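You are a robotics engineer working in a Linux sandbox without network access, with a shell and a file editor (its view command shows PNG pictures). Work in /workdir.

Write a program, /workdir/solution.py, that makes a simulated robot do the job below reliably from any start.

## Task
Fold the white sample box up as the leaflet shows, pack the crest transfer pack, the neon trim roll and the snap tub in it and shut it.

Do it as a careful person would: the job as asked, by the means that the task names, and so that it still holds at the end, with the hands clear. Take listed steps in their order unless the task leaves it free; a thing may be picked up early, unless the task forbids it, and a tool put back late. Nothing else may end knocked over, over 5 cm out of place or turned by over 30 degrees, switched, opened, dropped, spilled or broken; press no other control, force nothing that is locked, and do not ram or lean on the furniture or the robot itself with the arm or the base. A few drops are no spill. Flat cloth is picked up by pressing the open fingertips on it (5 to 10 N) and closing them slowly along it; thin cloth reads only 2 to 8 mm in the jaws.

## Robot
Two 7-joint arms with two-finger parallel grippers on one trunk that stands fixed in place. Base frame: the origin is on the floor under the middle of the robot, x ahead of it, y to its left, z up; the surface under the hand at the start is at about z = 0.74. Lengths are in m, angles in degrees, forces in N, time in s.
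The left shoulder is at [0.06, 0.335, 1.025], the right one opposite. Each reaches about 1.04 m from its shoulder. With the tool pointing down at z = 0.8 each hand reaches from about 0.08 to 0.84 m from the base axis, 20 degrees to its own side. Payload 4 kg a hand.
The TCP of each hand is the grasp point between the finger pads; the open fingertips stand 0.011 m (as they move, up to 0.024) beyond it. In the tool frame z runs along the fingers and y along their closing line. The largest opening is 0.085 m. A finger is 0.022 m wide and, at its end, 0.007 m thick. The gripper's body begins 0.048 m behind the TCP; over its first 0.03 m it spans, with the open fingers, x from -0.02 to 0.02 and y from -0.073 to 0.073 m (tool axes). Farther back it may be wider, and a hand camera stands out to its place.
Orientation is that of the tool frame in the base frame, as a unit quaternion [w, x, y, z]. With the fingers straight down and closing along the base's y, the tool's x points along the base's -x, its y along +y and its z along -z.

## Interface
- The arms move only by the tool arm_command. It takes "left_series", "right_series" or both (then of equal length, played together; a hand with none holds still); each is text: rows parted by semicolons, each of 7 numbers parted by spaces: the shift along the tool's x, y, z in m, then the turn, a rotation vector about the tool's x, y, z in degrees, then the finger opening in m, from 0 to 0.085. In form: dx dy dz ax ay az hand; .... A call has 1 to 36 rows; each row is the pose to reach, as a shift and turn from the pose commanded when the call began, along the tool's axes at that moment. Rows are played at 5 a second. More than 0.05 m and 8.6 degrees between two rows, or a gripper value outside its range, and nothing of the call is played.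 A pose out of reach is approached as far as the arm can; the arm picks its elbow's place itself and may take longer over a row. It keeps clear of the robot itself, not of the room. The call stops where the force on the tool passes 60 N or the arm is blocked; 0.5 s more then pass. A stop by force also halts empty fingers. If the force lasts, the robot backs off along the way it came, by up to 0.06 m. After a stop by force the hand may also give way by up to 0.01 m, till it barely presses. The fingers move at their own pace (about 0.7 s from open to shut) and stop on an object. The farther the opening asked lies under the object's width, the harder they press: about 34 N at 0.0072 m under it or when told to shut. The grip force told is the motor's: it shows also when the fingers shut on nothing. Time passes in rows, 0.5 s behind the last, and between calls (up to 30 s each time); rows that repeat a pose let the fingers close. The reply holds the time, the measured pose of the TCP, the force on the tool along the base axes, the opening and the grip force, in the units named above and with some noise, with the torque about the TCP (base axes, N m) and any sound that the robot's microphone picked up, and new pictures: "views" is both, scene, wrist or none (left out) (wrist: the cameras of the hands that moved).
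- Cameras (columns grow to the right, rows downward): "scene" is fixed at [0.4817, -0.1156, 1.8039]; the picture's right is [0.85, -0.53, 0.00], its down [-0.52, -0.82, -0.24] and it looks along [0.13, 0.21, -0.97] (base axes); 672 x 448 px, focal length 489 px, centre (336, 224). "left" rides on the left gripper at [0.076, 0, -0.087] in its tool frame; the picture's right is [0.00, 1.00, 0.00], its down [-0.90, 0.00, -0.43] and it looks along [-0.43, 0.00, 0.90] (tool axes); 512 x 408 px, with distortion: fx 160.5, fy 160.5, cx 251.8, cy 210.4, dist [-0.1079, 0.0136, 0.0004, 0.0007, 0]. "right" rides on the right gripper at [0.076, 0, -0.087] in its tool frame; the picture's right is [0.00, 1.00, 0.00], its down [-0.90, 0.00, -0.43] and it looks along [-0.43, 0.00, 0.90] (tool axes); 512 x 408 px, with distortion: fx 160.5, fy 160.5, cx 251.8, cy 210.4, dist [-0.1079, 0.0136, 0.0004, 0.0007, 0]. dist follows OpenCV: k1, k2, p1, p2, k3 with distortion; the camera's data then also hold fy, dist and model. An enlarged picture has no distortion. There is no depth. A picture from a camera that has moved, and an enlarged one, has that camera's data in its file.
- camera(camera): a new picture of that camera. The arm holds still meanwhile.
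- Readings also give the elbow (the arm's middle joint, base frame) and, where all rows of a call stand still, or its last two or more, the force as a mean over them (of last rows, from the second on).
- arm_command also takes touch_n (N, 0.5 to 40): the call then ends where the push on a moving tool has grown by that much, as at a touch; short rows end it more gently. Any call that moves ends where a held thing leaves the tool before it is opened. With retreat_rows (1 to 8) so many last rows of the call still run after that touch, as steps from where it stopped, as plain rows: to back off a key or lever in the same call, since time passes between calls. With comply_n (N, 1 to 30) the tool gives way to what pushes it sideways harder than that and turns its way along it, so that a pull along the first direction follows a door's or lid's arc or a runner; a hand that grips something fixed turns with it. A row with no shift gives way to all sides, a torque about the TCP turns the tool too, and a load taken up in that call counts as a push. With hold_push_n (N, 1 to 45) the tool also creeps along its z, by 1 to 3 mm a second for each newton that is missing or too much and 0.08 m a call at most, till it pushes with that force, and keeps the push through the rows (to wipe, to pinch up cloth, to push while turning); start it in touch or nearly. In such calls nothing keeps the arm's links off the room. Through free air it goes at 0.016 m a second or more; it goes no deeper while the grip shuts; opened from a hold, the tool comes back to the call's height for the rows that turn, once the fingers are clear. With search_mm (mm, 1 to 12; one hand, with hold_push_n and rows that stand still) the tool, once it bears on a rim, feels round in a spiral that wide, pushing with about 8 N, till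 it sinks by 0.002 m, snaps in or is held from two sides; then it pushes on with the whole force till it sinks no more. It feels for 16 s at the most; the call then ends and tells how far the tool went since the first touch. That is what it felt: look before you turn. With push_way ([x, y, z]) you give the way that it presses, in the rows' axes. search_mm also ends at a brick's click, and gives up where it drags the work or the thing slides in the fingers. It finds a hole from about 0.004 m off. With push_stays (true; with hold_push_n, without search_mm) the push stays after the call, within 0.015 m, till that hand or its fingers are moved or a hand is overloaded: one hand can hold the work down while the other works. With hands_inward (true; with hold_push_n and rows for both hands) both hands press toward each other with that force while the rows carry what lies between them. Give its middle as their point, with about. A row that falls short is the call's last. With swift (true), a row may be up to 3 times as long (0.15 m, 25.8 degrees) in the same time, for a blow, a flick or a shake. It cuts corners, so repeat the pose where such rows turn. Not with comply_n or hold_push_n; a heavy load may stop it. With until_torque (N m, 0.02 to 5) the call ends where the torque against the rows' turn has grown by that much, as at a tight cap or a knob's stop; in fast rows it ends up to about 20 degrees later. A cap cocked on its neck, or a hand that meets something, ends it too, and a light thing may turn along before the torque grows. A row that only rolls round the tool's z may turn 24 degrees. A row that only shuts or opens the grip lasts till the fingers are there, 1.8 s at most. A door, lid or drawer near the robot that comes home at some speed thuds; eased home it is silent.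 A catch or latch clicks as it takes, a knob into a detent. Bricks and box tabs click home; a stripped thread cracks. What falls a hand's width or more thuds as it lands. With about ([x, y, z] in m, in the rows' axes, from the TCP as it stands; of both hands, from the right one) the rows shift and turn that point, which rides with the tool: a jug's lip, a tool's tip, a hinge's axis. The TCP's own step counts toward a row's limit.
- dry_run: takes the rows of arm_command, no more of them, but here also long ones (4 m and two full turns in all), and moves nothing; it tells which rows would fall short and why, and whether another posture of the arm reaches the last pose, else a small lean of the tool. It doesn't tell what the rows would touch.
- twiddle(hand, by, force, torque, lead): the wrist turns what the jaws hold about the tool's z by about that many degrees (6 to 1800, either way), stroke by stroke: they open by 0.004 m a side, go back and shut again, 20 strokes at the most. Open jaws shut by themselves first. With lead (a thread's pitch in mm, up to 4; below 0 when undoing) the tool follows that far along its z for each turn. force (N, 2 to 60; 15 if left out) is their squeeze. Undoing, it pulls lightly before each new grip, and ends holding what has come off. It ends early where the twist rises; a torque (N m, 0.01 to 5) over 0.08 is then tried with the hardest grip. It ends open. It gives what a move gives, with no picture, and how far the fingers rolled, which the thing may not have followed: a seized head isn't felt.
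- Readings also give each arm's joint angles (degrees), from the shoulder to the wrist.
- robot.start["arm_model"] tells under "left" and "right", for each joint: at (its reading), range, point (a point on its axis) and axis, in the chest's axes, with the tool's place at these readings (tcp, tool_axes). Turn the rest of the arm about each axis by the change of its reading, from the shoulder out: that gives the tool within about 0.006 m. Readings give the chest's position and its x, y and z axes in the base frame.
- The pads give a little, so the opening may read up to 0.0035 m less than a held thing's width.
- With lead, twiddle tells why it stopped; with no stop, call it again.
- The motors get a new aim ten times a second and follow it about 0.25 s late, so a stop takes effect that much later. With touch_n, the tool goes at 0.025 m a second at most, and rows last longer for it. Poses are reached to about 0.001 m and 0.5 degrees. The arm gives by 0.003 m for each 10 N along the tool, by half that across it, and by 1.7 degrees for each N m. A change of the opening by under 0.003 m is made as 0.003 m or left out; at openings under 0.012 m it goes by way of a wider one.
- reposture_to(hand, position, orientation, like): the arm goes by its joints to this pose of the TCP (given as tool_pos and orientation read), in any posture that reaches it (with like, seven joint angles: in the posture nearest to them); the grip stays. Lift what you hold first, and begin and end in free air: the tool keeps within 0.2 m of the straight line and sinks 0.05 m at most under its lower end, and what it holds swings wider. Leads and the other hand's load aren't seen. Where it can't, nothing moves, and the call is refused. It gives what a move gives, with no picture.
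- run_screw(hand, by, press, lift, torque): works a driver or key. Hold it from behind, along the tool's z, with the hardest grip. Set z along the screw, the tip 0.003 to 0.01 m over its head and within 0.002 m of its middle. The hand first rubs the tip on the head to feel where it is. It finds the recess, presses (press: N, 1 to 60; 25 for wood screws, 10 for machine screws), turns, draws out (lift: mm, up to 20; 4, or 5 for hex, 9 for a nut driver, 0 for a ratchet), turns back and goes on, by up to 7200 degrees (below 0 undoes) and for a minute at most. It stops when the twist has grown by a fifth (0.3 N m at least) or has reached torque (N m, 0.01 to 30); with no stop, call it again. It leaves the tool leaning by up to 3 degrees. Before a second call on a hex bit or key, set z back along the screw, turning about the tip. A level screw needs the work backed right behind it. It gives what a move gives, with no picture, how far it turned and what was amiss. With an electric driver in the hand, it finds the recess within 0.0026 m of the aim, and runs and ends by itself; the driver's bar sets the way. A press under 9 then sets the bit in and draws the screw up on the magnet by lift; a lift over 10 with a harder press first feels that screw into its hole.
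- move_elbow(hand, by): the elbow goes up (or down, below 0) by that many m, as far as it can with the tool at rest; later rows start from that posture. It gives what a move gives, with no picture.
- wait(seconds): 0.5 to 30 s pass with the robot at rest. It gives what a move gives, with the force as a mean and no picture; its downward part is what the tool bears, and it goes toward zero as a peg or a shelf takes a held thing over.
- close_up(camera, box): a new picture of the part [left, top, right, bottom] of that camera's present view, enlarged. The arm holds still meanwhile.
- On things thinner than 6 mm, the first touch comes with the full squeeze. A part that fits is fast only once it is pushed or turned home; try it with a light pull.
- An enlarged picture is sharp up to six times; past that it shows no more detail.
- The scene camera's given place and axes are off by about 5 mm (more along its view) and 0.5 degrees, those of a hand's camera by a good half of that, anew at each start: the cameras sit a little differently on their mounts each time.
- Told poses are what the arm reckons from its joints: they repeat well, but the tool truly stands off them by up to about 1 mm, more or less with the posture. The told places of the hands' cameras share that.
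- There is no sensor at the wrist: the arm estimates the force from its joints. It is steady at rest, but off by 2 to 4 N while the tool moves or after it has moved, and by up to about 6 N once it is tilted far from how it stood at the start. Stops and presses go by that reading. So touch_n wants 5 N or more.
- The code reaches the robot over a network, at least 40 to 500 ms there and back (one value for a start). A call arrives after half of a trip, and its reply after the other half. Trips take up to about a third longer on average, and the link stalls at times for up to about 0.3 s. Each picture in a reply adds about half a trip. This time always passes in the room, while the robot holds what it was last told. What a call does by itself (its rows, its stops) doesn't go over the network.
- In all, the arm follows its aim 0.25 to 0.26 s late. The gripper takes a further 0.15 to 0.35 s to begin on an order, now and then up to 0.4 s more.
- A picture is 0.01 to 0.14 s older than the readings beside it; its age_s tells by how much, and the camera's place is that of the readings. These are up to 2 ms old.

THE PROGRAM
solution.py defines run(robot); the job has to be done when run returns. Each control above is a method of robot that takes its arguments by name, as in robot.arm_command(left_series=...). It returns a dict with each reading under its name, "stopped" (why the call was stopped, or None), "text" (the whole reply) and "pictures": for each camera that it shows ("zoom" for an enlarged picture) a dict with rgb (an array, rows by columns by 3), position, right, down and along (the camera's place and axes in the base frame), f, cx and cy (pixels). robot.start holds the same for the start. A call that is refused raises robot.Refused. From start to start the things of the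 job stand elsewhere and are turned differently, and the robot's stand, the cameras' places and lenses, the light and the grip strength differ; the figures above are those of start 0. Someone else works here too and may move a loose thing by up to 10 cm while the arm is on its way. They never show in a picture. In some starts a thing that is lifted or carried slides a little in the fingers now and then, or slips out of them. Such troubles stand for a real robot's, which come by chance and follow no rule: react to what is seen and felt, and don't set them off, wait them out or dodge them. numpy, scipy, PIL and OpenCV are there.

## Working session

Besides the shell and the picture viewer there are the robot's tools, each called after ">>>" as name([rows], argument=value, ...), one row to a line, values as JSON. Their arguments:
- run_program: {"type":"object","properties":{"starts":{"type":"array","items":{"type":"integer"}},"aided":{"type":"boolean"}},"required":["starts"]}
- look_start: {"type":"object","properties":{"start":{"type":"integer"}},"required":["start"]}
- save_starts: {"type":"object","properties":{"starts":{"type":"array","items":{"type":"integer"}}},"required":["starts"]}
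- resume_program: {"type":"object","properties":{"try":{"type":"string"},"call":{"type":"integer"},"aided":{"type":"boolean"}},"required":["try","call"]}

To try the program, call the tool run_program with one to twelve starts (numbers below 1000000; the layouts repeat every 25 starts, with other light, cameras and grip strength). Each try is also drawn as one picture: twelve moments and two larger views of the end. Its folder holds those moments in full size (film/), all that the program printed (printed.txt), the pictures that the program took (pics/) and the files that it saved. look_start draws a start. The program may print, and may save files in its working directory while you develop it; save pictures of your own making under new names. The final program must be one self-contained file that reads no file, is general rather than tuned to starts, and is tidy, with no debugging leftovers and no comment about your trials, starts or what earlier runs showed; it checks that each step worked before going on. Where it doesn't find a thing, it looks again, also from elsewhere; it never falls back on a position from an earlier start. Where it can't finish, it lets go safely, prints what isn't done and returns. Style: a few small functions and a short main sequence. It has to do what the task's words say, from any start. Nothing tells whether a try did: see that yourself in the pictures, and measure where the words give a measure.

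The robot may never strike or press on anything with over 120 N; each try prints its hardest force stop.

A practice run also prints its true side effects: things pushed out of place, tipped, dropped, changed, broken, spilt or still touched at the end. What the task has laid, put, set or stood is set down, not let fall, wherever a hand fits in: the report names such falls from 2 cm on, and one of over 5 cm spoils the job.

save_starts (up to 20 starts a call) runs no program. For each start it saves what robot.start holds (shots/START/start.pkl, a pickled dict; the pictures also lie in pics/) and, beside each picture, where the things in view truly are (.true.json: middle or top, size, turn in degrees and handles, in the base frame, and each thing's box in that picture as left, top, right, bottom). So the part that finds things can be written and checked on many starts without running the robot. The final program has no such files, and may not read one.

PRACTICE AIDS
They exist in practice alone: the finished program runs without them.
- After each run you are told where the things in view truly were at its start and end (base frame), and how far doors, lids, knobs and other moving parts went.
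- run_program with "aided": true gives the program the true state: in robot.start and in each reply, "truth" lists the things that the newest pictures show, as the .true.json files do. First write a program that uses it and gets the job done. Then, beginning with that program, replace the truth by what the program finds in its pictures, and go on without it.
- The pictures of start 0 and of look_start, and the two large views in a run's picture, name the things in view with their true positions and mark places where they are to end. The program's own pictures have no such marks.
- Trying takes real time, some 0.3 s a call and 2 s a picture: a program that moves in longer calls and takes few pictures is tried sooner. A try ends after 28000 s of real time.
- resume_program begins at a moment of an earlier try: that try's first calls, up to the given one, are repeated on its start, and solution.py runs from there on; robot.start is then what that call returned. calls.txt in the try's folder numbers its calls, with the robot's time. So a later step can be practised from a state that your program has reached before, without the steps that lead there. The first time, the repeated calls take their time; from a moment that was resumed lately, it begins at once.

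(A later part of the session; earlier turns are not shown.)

```bash
cd /workdir && wc -l src/*.py && cat solution.py && cat exp_drag.py
```

```text
  155 src/a_arms.py
   90 src/b_box.py
   50 src/c2_cell.py
  236 src/c_vision.py
  288 src/d_fold.py
  183 src/e_items.py
  110 src/f_main.py
 1112 total
import sys; sys.path.insert(0,'/workdir')
from exp_drag import *
def run(robot):
    c=setup(robot,'041_start13',(614,-73),20); goal=Box((553,-55),0,1)
    drag(c,goal,[(78,-80,0),(74,275,0)],(10,6))
    drag(c,goal,[(78,-80,0),(74,275,0)],(10,6))
import dev,pickle,glob
from dev import *
def setup(robot,run,origin,yaw):
    dev.patch(); dev.trace()
    c=pickle.load(open(glob.glob('/workdir/runs/%s/state_place_blank.pkl'%run)[0],'rb')); c.arms=Arms(robot)
    c.arms.aim={h:p._replace(w=0) for h,p in c.arms.aim.items()}; c.arms.commanded=dict(c.arms.aim)
    S['cell']=c; S['stage']='x'; c.box.origin=np.array([*origin,740.]); c.box.yaw=yaw
    return c
def drag(cell,goal,spots,depths,over=1.2,step=15):
    box=cell.box
    def fingers(share,height):
        at=Box(box.origin+share*(goal.origin-box.origin),box.yaw*(1-share),box.sign); poses={}
        for hand,spot,d in zip((box.front_hand,box.lid_hand),spots,depths):
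            R=lean_back(heading(outward(hand,box.point(spot))),20)
            poses[hand]=pressed(hand,tip(at.point(spot)+max(height,3)*Z,R,spot=(-11,0,0)),d*(height<3))
        return poses
    def follow(stages,**o): cell.arms.move({h:[fingers(*s)[h] for s in stages] for h in SHOULDER},**o)
    follow([(0,110),(0,12)]); follow([(0,0)]*2,step=6); peek('down')
    follow([(s,0) for s in np.linspace(0,over/2,4)[1:]],step=step); peek('half')
    follow([(s,0) for s in np.linspace(over/2,over,4)[1:]],step=step); peek('end')
    follow([(over,10),(over,110)])
    c,y,s=tbox(tdict(cell.arms.robot.camera(camera='scene'))); box.origin=np.array([*c[:2],740]); box.yaw=y; print('now',c,y)
```

```bash
cd /workdir && cat src/a_arms.py src/b_box.py
```

```text
"""Folds a roll-end mailer box from its flat blank, packs three things in it and shuts it.

Lengths are in mm, angles in degrees. The box frame has its origin on the table under the middle of
the box's floor, u pointing away from the robot and v pointing to the lid.
"""
import re
from collections import namedtuple
from copy import deepcopy
from itertools import product

import cv2
import numpy as np
from scipy.ndimage import binary_fill_holes
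from scipy.optimize import least_squares
from scipy.spatial.transform import Rotation

U, V, Z = np.eye(3)
TABLE = 740.0
SHOULDER = {'left': np.array([60.0, 335, 0]), 'right': np.array([60.0, -335, 0])}
REACH = 705      # from the shoulder, with the fingers straight down
WRIST = 310      # from the wrist to the fingertips

Pose = namedtuple('Pose', 'p R w')


class Failed(Exception):
    """A step could not be done."""


# ---------------------------------------------------------------- poses and arms

def turn(axis, angle):
    return Rotation.from_rotvec(np.multiply(axis, angle), degrees=True).as_matrix()


def way(angle):
    return turn(Z, angle) @ U


def heading(vector):
    return np.degrees(np.arctan2(vector[1], vector[0]))


def wrap(angle, period=360):
    return (angle + period / 2) % period - period / 2


def unit(vector):
    return vector / np.linalg.norm(vector, axis=-1, keepdims=True)


def upright(facing=0, lean=0):
    """Fingers down, the camera on the side `facing`, the hand leaning to the second axis."""
    return turn(-U, lean) @ turn(Z, facing) @ np.diag([1.0, -1, -1])


def tip(point, R, opening=0, spot=(0, 0, 0), gap=None):
    """The pose that brings a spot (tool axes, from the fingertips, `gap` apart) to the point."""
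    gap = opening if gap is None else gap
    length = np.sqrt(57.15 ** 2 - (gap / 2 - 5.8) ** 2) - 32.4
    return Pose(np.asarray(point, float) - R @ (np.asarray(spot) + length * Z), R, opening)


def shifted(pose, shift):
    return pose._replace(p=pose.p + shift)


def outward(hand, point):
    return (point - SHOULDER[hand]) * (1, 1, 0)


def pressed(hand, pose, depth):
    """The aim that presses straight down: the arm gives away from its shoulder as well as up."""
    return shifted(pose, -depth * (Z + 0.33 * unit(outward(hand, pose.p))))


def tween(a, b, share):
    """A pose between two others. The wrist never rolls the camera past the robot's side."""
    facing = [heading(pose.R[:, 0]) for pose in (a, b)]
    tilt = [Rotation.from_matrix(pose.R @ upright(f).T).as_rotvec() for pose, f in zip((a, b), facing)]
    R = Rotation.from_rotvec(tilt[0] + share * (tilt[1] - tilt[0])).as_matrix()
    return Pose(a.p + share * (b.p - a.p), R @ upright(facing[0] + share * (facing[1] - facing[0])), b.w)


def rows_needed(a, b, step):
    half = tween(a, b, 0.5)
    angle = 2 * max(np.degrees(Rotation.from_matrix(half.R.T @ pose.R).magnitude()) for pose in (a, b))
    return max(1, int(np.ceil(max(np.linalg.norm(b.p - a.p) / step, angle / 7.5) - 1e-6)))


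def series(start, poses):
    rows = [[*(start.R.T @ (p - start.p) / 1000), *Rotation.from_matrix(start.R.T @ R).as_rotvec(degrees=True),
             w / 1000] for p, R, w in poses]
    return '; '.join(' '.join(f'{x:.5f}' for x in row) for row in rows)


class Arms:
    """Moves the hands along paths of poses in the base frame."""

    def __init__(self, robot):
        self.robot, self.reading = robot, robot.start
        self.aim = {hand: self.measured(hand) for hand in SHOULDER}
        self.commanded = dict(self.aim)
        self.heard = ''

    def measured(self, hand):
        w, x, y, z = self.reading[hand + '_orientation']
        return Pose(1000 * np.array(self.reading[hand + '_tool_pos']), Rotation.from_quat([x, y, z, w]).as_matrix(),
                    float(np.clip(1000 * self.reading[hand + '_gripper_width'], 0, 85)))

    def wait(self, seconds):
        self.reading = self.robot.wait(seconds=seconds)

    def reposture(self, hand, pose):
        x, y, z, w = Rotation.from_matrix(pose.R).as_quat().tolist()
        self.reading = self.robot.reposture_to(hand=hand, position=(pose.p / 1000).tolist(), orientation=[w, x, y, z],
                                               like=[-15, 30, -40, 85, 20, 72, -25])
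        self.aim[hand] = self.commanded[hand] = self.measured(hand)

    def move(self, paths, step=45, carrying=False, **options):
        """Follows the paths together. Returns why the move was stopped, or None.

        Card that slides off the fingers stops the arm like a lost load; then the move goes on.
        """
        rows = {hand: [] for hand in SHOULDER}
        last = dict(self.aim)
        for i in range(max(map(len, paths.values()))):
            goal = {**last, **{hand: path[min(i, len(path) - 1)] for hand, path in paths.items()}}
            count = max(rows_needed(last[hand], goal[hand], step) for hand in paths)
            for hand in rows:
                rows[hand] += [tween(last[hand], goal[hand], (k + 1) / count) for k in range(count)]
            last = goal
        done, total = 0, len(rows['left'])
        for _ in range(total // 36 + 8):
            batch = {hand: rows[hand][done:done + 36] for hand in rows
                     if hand in paths or self.commanded[hand] is not self.aim[hand]}
            stopped = self.play(batch, options)
            if stopped and (carrying or 'left the tool' not in stopped):
                self.aim.update({hand: self.commanded[hand] for hand in paths})
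                return stopped
            row = re.search(r'row (\d+)', stopped or '')
            done += max(0, int(row.group(1)) - 2) if row else 0 if stopped else 36
            if done >= total:
                return None
        raise Failed('the arm keeps being stopped')

    def play(self, rows, options):
        calls = {hand + '_series': series(self.commanded[hand], poses) for hand, poses in rows.items()}
        self.reading = self.robot.arm_command(**calls, **options)
        self.heard += ''.join(re.findall(r'heard:.*', self.reading['text']))
        for hand, poses in rows.items():
            self.aim[hand] = self.commanded[hand] = poses[-1]
        if self.reading['stopped']:
            self.commanded = {hand: self.measured(hand)._replace(w=self.aim[hand].w) for hand in SHOULDER}
        return self.reading['stopped']


# ---------------------------------------------------------------- the box

# A panel hangs on its parent by a hinge and lies `out` from it in the flat blank. Its cut edges, and
# the folded ones that show from outside, are lines of (u, v) points with the panel on their left.
Panel = namedtuple('Panel', 'parent hinge out cuts folds', defaults=[()])


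def mirrored(lines):
    return [[(-u, v) for u, v in line[::-1]] for line in lines]


def blank_panels():
    def both(*lines):
        return list(lines) + mirrored(lines)
    panels = {
        'front wall': Panel(None, 81.6, -V, both([(87.5, -129), (87.5, -85)])),
        'wall top': Panel('front wall', 129.6, -V, [], both([(84, -128.1), (0, -128.1)])),
        'inner wall': Panel('wall top', 136.5, -V, both([(81.5, -183), (84, -142)], [(66, -183), (81.5, -183)],
                                                        [(33, -186), (62, -186)], [(0, -183), (29, -183)])),
        'back wall': Panel(None, 81.6, V, both([(86.5, 85), (86.5, 128)])),
        'lid': Panel('back wall', 129.6, V, [], both([(83.5, 140), (83.5, 276)], [(76, 284.1), (0, 284.1)])),
        'flap': Panel('lid', 282.6, V, both([(77, 286), (65.5, 322), (0, 322)])),
    }
    for name, out, flip in (('far', U, list), ('near', -U, mirrored)):
        panels[name + ' side'] = Panel(None, 86.5, out, flip([[(135, -76), (135, 76)]]))
        panels[name + ' front ear'] = Panel(name + ' side', 78.2, -V,
                                            flip([[(92, -138.5), (123, -138.5), (133, -118), (133, -82)]]))
        panels[name + ' back ear'] = Panel(name + ' side', 78.2, V,
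                                           flip([[(133, 82), (133, 113), (123, 133.5), (92, 133.5)]]))
        panels[name + ' wing'] = Panel('lid', 82, out, flip([[(122.5, 180), (122.5, 260), (86, 274.5)]]))
    return panels


def dotted(lines):
    """Points about 7 mm apart along the lines, in the middle of the card, and the direction at each."""
    dots = [(a + share * (b - a), unit(b - a)) for line in lines for a, b in zip(np.array(line), np.array(line[1:]))
            for share in np.linspace(0, 1, 2 * round(np.linalg.norm(b - a) / 7) + 1)[1::2]]
    points, tangents = np.pad(np.reshape(dots, (-1, 2, 2)), ((0, 0), (0, 0), (0, 1))).transpose(1, 0, 2)
    return points + 1.5 * Z, tangents


PANELS = blank_panels()
DOTS = {name: (dotted(panel.cuts), dotted(panel.folds)) for name, panel in PANELS.items()}
LOCKED = {'front wall': 89.5, 'wall top': 92, 'inner wall': 87, 'far side': 89.5, 'near side': 89.5,
          'far front ear': 90, 'near front ear': 90}


class Box:
    """Where the box stands and how far each of its creases is folded."""

    def __init__(self, origin, yaw, sign):
        self.origin, self.yaw, self.sign = np.array([*origin[:2], TABLE]), yaw, sign
        self.front_hand, self.lid_hand = ('right', 'left')[::sign]
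        self.angles = dict.fromkeys(PANELS, 0.0)
        self.fixed, self.hidden = [], []

    @property
    def axes(self):
        return turn(Z, self.yaw) * (1, self.sign, 1)

    def point(self, local):
        return self.origin + np.asarray(local) @ self.axes.T

    def local(self, point):
        return (point - self.origin) @ self.axes

    def world(self, pose):
        return Pose(self.point(pose.p), self.axes @ pose.R * (1, self.sign, 1), pose.w)

    def placing(self, name, angles=None):
        """The turn and shift that take a panel from the flat blank to where it is now."""
        if name is None:
            return np.eye(3), np.zeros(3)
        angles = angles or self.angles
        panel = PANELS[name]
        R, hinge = turn(np.cross(panel.out, Z), angles[name]), panel.hinge * panel.out + 1.5 * Z
        parent, shift = self.placing(panel.parent, angles)
        return parent @ R, parent @ (hinge - R @ hinge) + shift

    def lock(self):
        """With the tabs in their slots the front wall and the sides stand square."""
        self.angles.update(LOCKED)
        self.fixed, self.hidden = list(LOCKED), ['inner wall', 'far front ear', 'near front ear']

    def headroom(self):
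        """A height at which the fingertips pass over the box."""
        R, shift = self.placing('lid')
        return max(130, (R @ (282.6 * V) + shift)[2] + 85)
```

```bash
cd /workdir && cat src/c_vision.py src/c2_cell.py
```

```text
# ---------------------------------------------------------------- pictures

class View:
    """A hand camera's picture, in colours that make the box's card white.

    `mount` is how the camera sits off its told place: a shift and a turn in its own axes.
    """

    def __init__(self, picture, mount, white=None):
        self.picture, self.mount = picture, mount
        self.told_axes = np.column_stack([picture[k] for k in ('right', 'down', 'along')])
        self.eye = self.placing(mount)[0]
        rgb = cv2.GaussianBlur(picture['rgb'].astype(np.float32), (0, 0), 0.6)
        self.white = self.card_colour(rgb) if white is None else white
        self.colours = rgb / self.white
        black = (self.colours.max(axis=2) < 0.28).astype(np.uint8)
        hands = cv2.dilate(cv2.erode(black, np.ones((6, 6))), np.ones((13, 13))) > 0
        self.whiteness = np.where(hands, np.nan, 2 * self.colours[..., 2] - self.colours[..., 0])

    def card_colour(self, rgb):
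        """The flat blank is the brightest thing in the middle of the table."""
        seen = self.sample(rgb, grid(range(480, 780, 5), range(-250, 250, 5), [TABLE]))
        seen = seen[np.isfinite(seen[:, 2])]
        return np.median(seen[seen[:, 2] >= np.percentile(seen[:, 2], 70)], axis=0)

    def placing(self, mount):
        return 1000 * self.picture['position'] + self.told_axes @ mount[:3], self.told_axes @ turn(mount[3:], 1)

    def project(self, points, mount=None):
        eye, axes = self.placing(self.mount if mount is None else mount)
        seen = (points - eye) @ axes
        x, y = np.moveaxis(seen[..., :2] / np.maximum(seen[..., 2:], 1), -1, 0)
        k1, k2, p1, p2, k3 = self.picture['dist']
        r2 = x * x + y * y
        gain = 1 + r2 * (k1 + r2 * (k2 + r2 * k3)) + 2 * (p1 * y + p2 * x)
        return np.stack([self.picture['cx'] + self.picture['f'] * (x * gain + p2 * r2),
                         self.picture['cy'] + self.picture['fy'] * (y * gain + p1 * r2)], axis=-1)

    def sample(self, image, points):
        """The image's values where the points show in it; NaN outside."""
        pixels = self.project(points).astype(np.float32)
        rows = pixels.reshape(-1, pixels.shape[-2], 2)
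        values = cv2.remap(image, rows, None, cv2.INTER_LINEAR, borderValue=[np.nan] * 3)
        return values.reshape(pixels.shape[:-1] + image.shape[2:])

    def contrast(self, points, outward_step):
        """How much whiter it is inside the edge points than outside."""
        inner, outer = (self.sample(self.whiteness, points + k * outward_step) for k in (-1, 1))
        return np.nan_to_num(inner - outer)


def grid(*axes):
    return np.stack(np.meshgrid(*axes, indexing='ij'), axis=-1).reshape(-1, len(axes)).astype(float)


# ---------------------------------------------------------------- seeing the box

Edges = namedtuple('Edges', 'panel flat points sideways')


def family(names):
    """These panels and all that hang on them."""
    children = [name for name, panel in PANELS.items() if panel.parent in names]
    return [*names, *family(children)] if names else []


def edges_in(view, box, names, angles=None):
    """The panels' edges on the faces that the camera sees, in the box frame, with the way off the card."""
    eye, found = box.local(view.eye), []
    for name in names:
        R, shift = box.placing(name, angles)
        face = np.sign(((eye - shift) @ R)[2] - 1.5)
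        for points, tangents in DOTS[name][:1 if face > 0 else 2]:
            sideways = face * np.cross(tangents @ R.T, Z)
            level = np.linalg.norm(sideways, axis=1) > 0.7
            flat = points[level] + 1.5 * face * Z
            found.append(Edges(np.full(len(flat), name), flat, flat @ R.T + shift, unit(sideways[level])))
    return Edges(*map(np.concatenate, zip(*found)))


def search_placing(box, views, names, span, turning, step):
    """Tries the box at places and turns round where it is believed to be, and moves it to the best."""
    offsets = box.origin + grid(*[np.arange(-span, span + 1, step)] * 2, [0])
    edges = [edges_in(view, box, names) for view in views]
    thin = slice(None, None, max(1, int(step / 2)))
    best = []
    for yaw in box.yaw + np.arange(-turning, turning + 0.1, step / 2.5):
        axes = Box(box.origin, yaw, box.sign).axes
        score = sum(view.contrast(offsets[:, None] + e.points[thin] @ axes.T, (step + 1) * e.sideways[thin] @ axes.T)
                    .clip(-0.2, 0.5).sum(axis=1) for view, e in zip(views, edges))
        best.append((score.max(), yaw, score.argmax()))
    _, box.yaw, index = max(best)
    box.origin = offsets[index]


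def search_angle(box, view, name):
    def score(angle):
        edges = edges_in(view, box, [n for n in family([name]) if n not in box.hidden], {**box.angles, name: angle})
        return view.contrast(box.point(edges.points), 2.5 * edges.sideways @ box.axes.T).clip(0, 0.3).sum()
    box.angles[name] = float(max(range(0, 112, 2), key=score))


def match_edges(view, box, names, reach):
    """Finds the model's edge points in the picture. Returns them with their pixels and the normals there."""
    edges = edges_in(view, box, names)
    points, sideways = box.point(edges.points), edges.sideways @ box.axes.T
    shifts = np.arange(-reach, reach + 0.1, 0.2)
    contrast = view.contrast(points + shifts[:, None, None] * sideways, 1.6 * sideways)
    peak = contrast.argmax(axis=0)
    good = (contrast.max(axis=0) > 0.17) & (peak > 0) & (peak < len(shifts) - 1)
    points = points + shifts[peak, None] * sideways
    pixels = view.project(points)
    along = unit(view.project(points + np.cross(sideways, Z)) - pixels)
    return edges.panel[good], edges.flat[good], pixels[good], along[good, ::-1] * (1, -1)


def fit_box(box, views, names, free=(), mount_too=False):
    """Fits the box's place, the free creases and, if asked, the camera's mount to the edges seen.

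    Returns how many edge points agree with the result.
    """
    start = np.array([*box.origin[:2], box.yaw, *(box.angles[name] for name in free), *views[0].mount])
    leeway = np.array([4, 4, 1.5] + [6] * len(free) + [3, 3, 3, 0.4, 0.4, 0.4])
    count = len(start) - 6 * (not mount_too)

    def apply(change):
        values = start + np.pad(change, (0, len(start) - count))
        box.origin, box.yaw = np.array([*values[:2], TABLE]), values[2]
        box.angles.update(zip(free, values[3:-6]))
        for view in views:
            view.mount = values[-6:]

    def misses(change, matches):
        apply(change)
        result = []
        for view, (panels, flat, pixels, normals) in zip(views, matches):
            points = np.zeros_like(flat)
            for name in set(panels):
                R, shift = box.placing(name)
                points[panels == name] = flat[panels == name] @ R.T + shift
            result.append(((view.project(box.point(points)) - pixels) * normals).sum(axis=1))
        return np.concatenate([*result, change / leeway[:count]])
    change = np.zeros(count)
    for reach in (7, 4, 2.5):
        matches = [match_edges(view, box, names, reach) for view in views]
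        change = least_squares(misses, change, loss='cauchy', f_scale=reach / 5, args=(matches,)).x
        left = misses(change, matches)
    return np.sum(abs(left[:-count]) < 0.8)


def find_blank(views):
    """The flat blank, wherever and however it lies, or None."""
    box = Box((640, 0), 0, 1)
    search_placing(box, views, PANELS, 180, 180, 9)
    box = Box(box.origin, wrap(box.yaw, 180), 1 if abs(wrap(box.yaw)) < 90 else -1)
    search_placing(box, views, PANELS, 12, 4, 3)
    return box if fit_box(box, views, PANELS) > 60 else None


def observe_box(box, view, names):
    """Updates the box's place and its creases, of which the named ones may stand at any angle.

    Returns how many edge points agree with the result.
    """
    shown = [name for name in PANELS if name not in box.hidden]
    steady = [name for name in shown if name not in family(names)]
    search_placing(box, [view], steady, 8, 2.4, 2)
    for name in names:
        search_angle(box, view, name)
    free = [name for name in shown if name in names or (box.angles[name] > 5 and name not in box.fixed)]
    return fit_box(box, [view], shown, free)


def seen_share(box, view, name):
    """The share of a panel's edges that show where they should."""
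    edges = edges_in(view, box, [name])
    return np.mean(view.contrast(box.point(edges.points), 2.5 * edges.sideways @ box.axes.T) > 0.15)


def find_table_edge(views):
    """The x at which the wood of the table begins."""
    points = grid(range(300, 600), range(-400, 401, 10), [TABLE]).reshape(300, -1, 3)
    wood = 0
    for view in views:
        red, _, blue = np.moveaxis(view.sample(view.colours, points), -1, 0)
        wood = wood + np.nan_to_num(red - blue).clip(0, 0.2).sum(axis=1)
    return 303 + float(np.argmax(wood[6:] - wood[:-6]))


# ---------------------------------------------------------------- seeing the three things

# `spot` is the place in the box; `tint` is positive on the thing's colour, which it has from `low` up.
Thing = namedtuple('Thing', 'name width length height low spot tint')
Place = namedtuple('Place', 'p yaw')
THINGS = [Thing('crest transfer pack', 52, 78, 22, 0, (-39, 0), (-1.05, 0, 1, -0.03)),
          Thing('neon trim roll', 54, 54, 25, 0, (35, -24), (-0.8, 1.4, -1, -0.1)),
          Thing('snap tub', 48, 48, 30, 24, (37, 35), (1, -1.8, 0.7, -0.13))]


def footprint(thing, yaw, step, margin=0):
    """A mask of the thing seen from above, with its length along `yaw`, that sums to one."""
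    axis = step * np.arange(-round(60 / step), round(60 / step) + 1)
    along, across = abs(grid(axis, axis) @ turn(Z, yaw)[:2, :2]).T
    outside = np.maximum(along - thing.length / 2, across - thing.width / 2)
    if thing.width == thing.length:
        outside = np.hypot(along, across) - thing.width / 2
    return np.clip((margin - outside) / step + 0.5, 0, 1).reshape(len(axis), -1).astype(np.float32)


def match_thing(view, thing, middle, span, step, yaws):
    """The place where the thing covers most of its colour and least wood, with none of its colour round it."""
    red, _, blue = np.moveaxis(view.colours, -1, 0)
    tinted = np.clip((view.colours @ thing.tint[:3] + thing.tint[3]) / 0.03, 0, 1)
    tinted[binary_fill_holes(tinted > 0.5)] = 1
    wood = np.clip((red - blue) / (red + blue + 0.05) / 0.14 - 0.5, 0, 1)
    likeness = np.maximum(2 * tinted - 1, 0.2 + 0.8 * tinted - 1.2 * wood).astype(np.float32)
    axes = [np.arange(-half, half + step / 2, step) for half in span]
    points = (middle + grid(*axes, [0])).reshape(len(axes[0]), -1, 3)
    layers = [np.nan_to_num(view.sample(likeness, points + z * Z)) for z in (thing.low, thing.height)]
    fits = []
    for yaw in yaws if thing.width != thing.length else [0]:
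        inner = footprint(thing, yaw, step)
        ring = footprint(thing, yaw, step, 12) - footprint(thing, yaw, step, 4)
        score = cv2.filter2D(np.mean(layers, axis=0), -1, inner / inner.sum())
        score -= cv2.filter2D((np.min(layers, axis=0) - 0.3).clip(0), -1, ring / ring.sum())
        fits.append((score.max(), Place(points.reshape(-1, 3)[score.argmax()], yaw)))
    return max(fits, key=lambda fit: fit[0])


def find_thing(view, thing, floor=0):
    """Where the thing stands on the table, or `floor` above it; None if it is not to be seen."""
    _, rough = match_thing(view, thing, np.array([680, 0, TABLE + floor]), (260, 720), 4, range(0, 180, 12))
    score, place = match_thing(view, thing, rough.p, (75, 75), 0.7, rough.yaw + np.arange(-12, 12.1, 1.5))
    return place if score > 0.45 else None


# ---------------------------------------------------------------- the work place

class Cell:
    """The arms, their cameras and what is known of the things on the table."""

    def __init__(self, robot):
        self.arms = Arms(robot)
        self.mounts = {hand: np.zeros(6) for hand in SHOULDER}
        self.whites = {}
        self.box = None
        self.table_edge = None
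        self.places = {}

    def move(self, hand, path, **options):
        """Follows a path given in the box frame."""
        if self.arms.move({hand: [self.box.world(pose) for pose in path]}, **options):
            raise Failed(f'the {hand} hand was stopped: {self.arms.reading["stopped"]}')

    def move_both(self, front, back, **options):
        paths = {self.box.front_hand: front, self.box.lid_hand: back}
        if self.arms.move({hand: [self.box.world(pose) for pose in paths[hand]] for hand in paths}, **options):
            raise Failed(f'the hands were stopped: {self.arms.reading["stopped"]}')

    def travel(self, hand, goal):
        """Goes up, across and down to a pose in the base frame."""
        height = TABLE + 25 + (self.box.headroom() if self.box else 130)
        now = self.arms.aim[hand]
        up, over = (shifted(pose, max(0, height - pose.p[2]) * Z) for pose in (now, goal))
        self.arms.move({hand: [up, over, goal, goal]})

    def stand_by(self, hand):
        """Takes a hand out of the other one's way, to its own end of the box."""
        v = -260 if hand == self.box.front_hand else 365
        self.travel(hand, self.box.world(tip((0, v, 150), upright())))

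    def view(self, hand):
        view = View(self.arms.robot.camera(camera=hand)['pictures'][hand], self.mounts[hand], self.whites.get(hand))
        self.whites[hand] = view.white
        return view

    def look_down(self, hand, v, height=130):
        self.move(hand, [tip((-55, v, height), upright())] * 4)
        return self.view(hand)

    def inspect(self, hand, v, name=None, height=130):
        """Looks down on the box and updates its place. Returns the angle of the named crease."""
        observe_box(self.box, self.look_down(hand, v, height), [name] if name else [])
        return self.box.angles.get(name)
```

```bash
cd /workdir && cat src/d_fold.py
```

```text
# ---------------------------------------------------------------- folding

def hold(cell, hand, pose, depth, approach=90):
    """Presses the shut fingertips down on the card and leaves them there."""
    cell.move(hand, [shifted(pose, approach * Z), shifted(pose, 9 * Z), pose])
    cell.arms.move({hand: [pressed(hand, cell.box.world(pose), depth)] * 2})


def unhold(cell, hand):
    now = cell.arms.measured(hand)._replace(w=0)
    cell.arms.move({hand: [shifted(now, 6 * Z), shifted(now, 90 * Z)]})


def edge_arc(radius, angle, below=0):
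    """Where a panel's outer face is at that radius: how far out from its hinge, and how high."""
    c, s = np.cos(np.radians(angle)), np.sin(np.radians(angle))
    return radius * c + 1.5 * s, 1.5 + radius * s - 1.5 * c - below


class Flange:
    """A panel that is raised by its free edge with the flat of both fingers."""

    def __init__(self, middle, out, width, facing):
        self.middle, self.out, self.width, self.facing = np.array([*middle, 0.0]), out, width, facing
        self.along = abs(np.cross(Z, out))

    def pose(self, out, height, yaw=0, roll=0):
        R = turn(np.cross(self.out, self.along), yaw) @ turn(np.cross(self.along, Z), roll) @ upright(self.facing)
        corner = upright(self.facing).T @ (-11 * self.out - 26.5 * self.along)
        return tip(self.middle + out * self.out - 26.5 * self.along + height * Z, R, 40, corner)


def lift_edge(cell, hand, flange, preload=6):
    """One finger presses on the edge and lifts it by friction; the other slips under and carries it up."""
    at, r = flange.pose, flange.width
    cell.move(hand, [at(r + 20, 90, 10), at(r + 20, 10, 10)] + [at(r + 20, -5, 10)] * 2)
    cell.move(hand, [at(r + 9.2 - preload, -6, 10)] * 2, step=5)
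    path = [at(r + 9.2 - preload, -6, 10, roll) for roll in (3, 5, 7, 7)]
    path += [at(r + 9.2 * k - preload, -6, 10 * k, 7) for k in (0.5, 0, -0.3, -0.3)]
    for angle in np.arange(390 / r, 81, 195 / r):
        k = np.clip((80 - angle) / 40, 0, 1)
        path.append(at(*edge_arc(r - 1.5 - k * (preload - 1.5), angle, 9), -3 * k, 7 * k))
    path += [at(*edge_arc(r, angle, 12)) for angle in (70, 60, 50, 40, 30)]
    cell.move(hand, path + [at(r + 5, edge_arc(r, 30, 12)[1])])


def crease(cell, hand, flange, angle, dwell):
    """Folds a raised panel past where it is to stand, since the card springs back."""
    at, r = flange.pose, flange.width
    up = [at(*edge_arc(r, a, 12)) for a in range(30, 90, 6)]
    over = [at(*edge_arc(r - 11, a)) for a in np.linspace(90, angle, 8)]
    cell.move(hand, up + over + over[-1:])
    cell.arms.wait(dwell)
    cell.move(hand, over[::-2] + [at(2, r - 9), at(35, r - 9), at(35, 90)])


def fold(cell, hand, name, flange, angle, enough, dwell=7):
    for attempt in range(4):
        lift_edge(cell, hand, flange, 6 + attempt)
        crease(cell, hand, flange, angle, dwell)
        if cell.inspect(hand, flange.middle[1], name) >= enough:
            return
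    raise Failed(f'the {name} does not stay up')


def sweep_ear(cell, hand, side, end, angle):
    """Swings an ear in round its upright hinge with the shut fingers."""
    def at(a, height=10):
        ear = np.array([side, end, 0]) * way(90 + a)
        face = np.array([side, end, 0]) * way(a)
        R = upright(-side * end * (180 - angle) * np.clip((a - 30) / 90, 0, 1))
        x, y = abs(face @ R[:, :2])
        clear = 1.5 + max(11 * x + 6.5 * y, 8 * x + 14 * y)
        return tip(np.array([90 * side, 78.2 * end, height]) + 43 * ear + clear * face, R)
    cell.move(hand, [at(-15, 90)] * 2 + [at(a) for a in np.linspace(-15, angle, 15)] + [at(angle)])
    cell.arms.wait(7)
    cell.move(hand, [at(a) for a in np.linspace(angle, 65, 5)[1:]] + [at(65, 90)])


def fold_ear(cell, hand, side, end):
    name = f"{'far' if side > 0 else 'near'} {'back' if end > 0 else 'front'} ear"
    for angle in (148, 155, 160):
        sweep_ear(cell, hand, side, end, angle)
        if cell.inspect(hand, 90 * end, name) >= 65:
            return
    raise Failed(f'the {name} does not stay in')


def fold_sides(cell):
    box = cell.box
    hold(cell, box.lid_hand, tip((0, 35, 3), upright(0, 30)), 20)
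    cell.inspect(box.front_hand, -60)
    for name, side in (('far side', 1), ('near side', -1)):
        fold(cell, box.front_hand, name, Flange((86.5 * side, -30), side * U, 48.5, 0), 160, 65)


def fold_ears(cell):
    box = cell.box
    for side in (1, -1):
        fold_ear(cell, box.front_hand, side, -1)
    unhold(cell, box.lid_hand)
    cell.move(box.lid_hand, [tip((0, 170, 130), upright())])
    hold(cell, box.front_hand, tip((0, -30, 3), upright(0, -30)), 16)
    cell.inspect(box.lid_hand, 120)
    for side in (1, -1):
        fold_ear(cell, box.lid_hand, side, 1)
    unhold(cell, box.front_hand)
    cell.stand_by(box.front_hand)


def jaw(v, height, lean=0, opening=50, gap=None):
    """A pose of the open hand, given by the tip of the finger that is nearer the lid."""
    return leaning(v, height, lean, opening, (gap or opening) / 2, gap=gap)


def on_inner_wall(angle):
    """One fingertip on the inner wall, rolled over by that angle, the other backing the front wall.

    The tip rides round with the card: dragged toward its fellow, it would curl.
    """
    radius, lean = (np.interp(angle, (90, 120, 132, 149, 156), at) for at in ((39, 39, 39, 43, 46), (-28, -25, -22, -10, 0)))
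    v, height, _ = (-74.8, 48.6, 0) + radius * way(90 - angle) + 1.5 * way(180 - angle)
    return jaw(v, height, lean, (v + 83.1) / np.cos(np.radians(lean)))


def stand_front_wall(cell, hand):
    """A fingertip pushes the raised strip upright and on over the ears, then takes a new footing on it."""
    over = [(-80, 82, -5), (-66, 77, -12), (-54, 68, -20), (-44, 58, -25), (-42, 47, -28), (-41, 62, -28)]
    cell.move(hand, [jaw(-195, 120), jaw(-195, 40)])
    cell.move(hand, [jaw(*p) for p in ((-160, 42), (-140, 60), (-115, 75), (-94, 82))], step=20)
    cell.move(hand, [jaw(*p) for p in over], step=5)


def restand_front_wall(cell, hand):
    """The outer finger stands up a wall that has been rolled over once and has sprung back."""
    cell.move(hand, [jaw(-90, 130, -35, 75), jaw(-90, 82, -35, 75)])
    cell.move(hand, [jaw(-45, 80, -35, 75), jaw(-22, 76, -35, 75), jaw(-31, 73, -32, 62)], step=6)


def roll_front_wall(cell, hand):
    """Rolls the inner wall down and squeezes until its tabs reach their slots. Returns whether they did."""
    cell.move(hand, [jaw(-39, 70, -28), jaw(-36.5, 58, -28)], step=5)
    cell.move(hand, [on_inner_wall(a) for a in np.linspace(90, 156, 12)] + [on_inner_wall(156)] * 2, step=2)
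    for v, height, lean, gap in ((-66, 6, 0, 17), (-70, 8, -4, 13), (-73, 10, -2, 10)):
        cell.move(hand, [jaw(v, height, lean, 0, gap)] * 8)
        seated = cell.arms.measured(hand).w < 12
        if seated:
            break
        cell.arms.wait(6)
    cell.move(hand, [jaw(-66, 7, 0, 24)] * 5 + [jaw(-66, 85, 0, 24)], step=15)
    return seated


def press_tabs_home(cell, hand):
    cell.arms.heard = ''
    cell.move(hand, [tip((0, -77, 85), upright())] * 4)
    hold(cell, hand, tip((0, -77, 51), upright()), 21)
    cell.arms.wait(2)
    unhold(cell, hand)
    return 'click' in cell.arms.heard


def lock_front_wall(cell):
    box, hand = cell.box, cell.box.front_hand
    hold(cell, box.lid_hand, tip((0, 58, 3), upright(0, 35)), 20)
    cell.inspect(hand, -110)
    for attempt in range(4):
        lift_edge(cell, hand, Flange((0, -81.6), -V, 101.4, -90), 5 + attempt)
        cell.move(hand, [tip((0, -205, 110), upright(-90), 40)])
        if cell.inspect(hand, -210, 'front wall') > 20:
            break
    else:
        raise Failed('the front wall does not come up')
    for stand in (stand_front_wall, restand_front_wall, restand_front_wall):
        stand(cell, hand)
        if roll_front_wall(cell, hand) and press_tabs_home(cell, hand):
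            break
        box.angles.update({'front wall': 55, 'wall top': 55, 'inner wall': 40})
        cell.inspect(hand, -110)
    else:
        raise Failed('the tabs of the front wall do not lock')
    box.lock()
    unhold(cell, box.lid_hand)
    cell.stand_by(box.lid_hand)


def fold_lid_edges(cell):
    """The wings are creased to stand square. The flap is left springy: it holds the lid shut."""
    box, hand = cell.box, cell.box.lid_hand
    cell.inspect(hand, 225)
    cell.move(box.front_hand, [tip((0, 100, 110), upright(0, -30))])
    hold(cell, box.front_hand, tip((0, 175, 3), upright(0, -30)), 22)
    cell.inspect(hand, 240)
    for name, side in (('far wing', 1), ('near wing', -1)):
        fold(cell, hand, name, Flange((82 * side, 225), side * U, 40.5, 0), 162, 76)
    fold(cell, hand, 'flap', Flange((0, 282.6), V, 39.4, 90), 100, 35, dwell=0.5)
    unhold(cell, box.front_hand)
    cell.move(box.front_hand, [tip((0, -60, 130), upright())])


# ---------------------------------------------------------------- the lid

def leaning(v, height, lean, opening=0, across=0, behind=0, gap=None):
    """A pose in the box's middle plane, of the spot `across` toward the lid and `behind` the tips."""
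    return tip((0, v, height), upright(0, lean), opening, (0, -across, -behind), gap)


def hold_tray(cell):
    """The front hand presses on the front wall, lying low so that the lid can come down over it."""
    hand, pose = cell.box.front_hand, leaning(-79, 51, -58, across=-6.5)
    cell.move(hand, [shifted(pose, (0, -90, 70)), shifted(pose, (0, -30, 12))])
    hold(cell, hand, pose, 10, approach=9)


def behind_lid(angle, out=0):
    """The side of the shut fingers under the lid's front edge, wall and lid raised as one."""
    v, height, _ = 81.6 * U + 1.5 * V + 201 * way(angle)
    return leaning(v + out, height, 50 - max(0, angle - 25) / 2, across=-13.5, behind=21)


def on_lid(angle):
    """The shut fingertips on the outside of the lid, which is tipped forward by that angle."""
    v, height, _ = 81.6 * U + 49.5 * V + 125 * way(90 + angle) + 1.5 * way(angle)
    return leaning(v, height, 20, across=-6.5)


def astride(angle, up=0, back=0):
    """One finger backs the back wall while the other bears on the lid, tipped forward by that angle."""
    offset = 1.5 + np.array([-1.5, 9.5, 0]) @ way(angle)
    lean = 180 - angle - np.degrees(np.arccos(offset / 85))
    return leaning(83.1 + back, 40 + up, lean, 85, across=42.5)


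def pull_lid_up(cell, hand):
    """Lifts the lid by its flap, far enough for a finger to get under it."""
    def at(share, opening, up=22):
        lean = 25 - 62 * share
        v, height, _ = 81.6 * U + 1.5 * V + 48 * way(50 * share) + 153 * way(64 * share) + up * way(90 - lean)
        return leaning(v, height, lean, opening, gap=3)
    cell.move(hand, [at(0, 40, 90), at(0, 40)] + [at(0, 0)] * 5)
    if cell.arms.measured(hand).w > 1:
        cell.move(hand, [at(k, 0) for k in np.linspace(0, 1, 13)[1:]] + [at(1, 0)] * 15)
        cell.move(hand, [at(k, 0) for k in (0.9, 0.8, 0.7, 0.6, 0.5)] + [at(0.5, 40)] * 5 + [at(0.5, 40, 80)])
    else:
        cell.move(hand, [at(0, 40)] * 5 + [at(0, 40, 90)])


def stand_lid(cell, hand, start):
    """Gets behind the lid and pushes it upright."""
    cell.move(hand, [leaning(365, 150, 30), behind_lid(start, 45), behind_lid(start, 5)])
    cell.move(hand, [behind_lid(a) for a in np.arange(start, 95, 4.8)] + [on_lid(10)])


def raise_lid(cell):
    box, hand = cell.box, cell.box.lid_hand
    for _ in range(3):
        cell.inspect(box.front_hand, -20)
        hold_tray(cell)
        pull_lid_up(cell, hand)
        stand_lid(cell, hand, 12)
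        cell.arms.wait(2)
        cell.move(hand, [behind_lid(a) for a in range(90, 30, -10)] + [leaning(365, 150, 30)])
        unhold(cell, box.front_hand)
        box.angles['lid'] = 4
        if cell.inspect(box.front_hand, -10, 'back wall', 170) > 30:
            return
    raise Failed('the lid does not come up')


def tuck_flap(cell):
    """One hand brings the lid down while the other pushes the flap in behind the front wall."""
    front, back = cell.box.front_hand, cell.box.lid_hand

    def pusher(v, height):
        return leaning(v, height, -42, across=6.5)
    cell.move(back, [on_lid(a) for a in (20, 30, 45, 55, 63, 63, 50, 35, 20, 10)], step=15)
    cell.move(back, [astride(45, 70, 70)] * 4 + [astride(45, 0, 30), astride(50, 0, 8), astride(63)], step=20)
    cell.move(front, [leaning(-79, 56, -58, across=-6.5), leaning(-115, 58, -58, across=-6.5), pusher(-112, 100)])
    cell.move(back, [astride(68)], step=10)
    cell.move(front, [pusher(*p) for p in ((-93, 90), (-83, 82), (-73, 77), (-65, 76))], step=4)
    for angle, v, height in ((72, -65, 68), (76, -65, 64), (79, -66, 64), (81, -68, 64)):
        cell.move_both([pusher(v, height)], [astride(angle)], step=4)
    cell.move(front, [pusher(-85, 64), leaning(-170, 110, -42)])
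    cell.move(back, [astride(a) for a in (84, 87, 89, 91, 92)] + [astride(92, -2)] * 2, step=5)
    cell.arms.wait(8)
    cell.move(back, [astride(92, 0, 3), astride(92, 30, 8), astride(92, 120, 20)], step=15)
```

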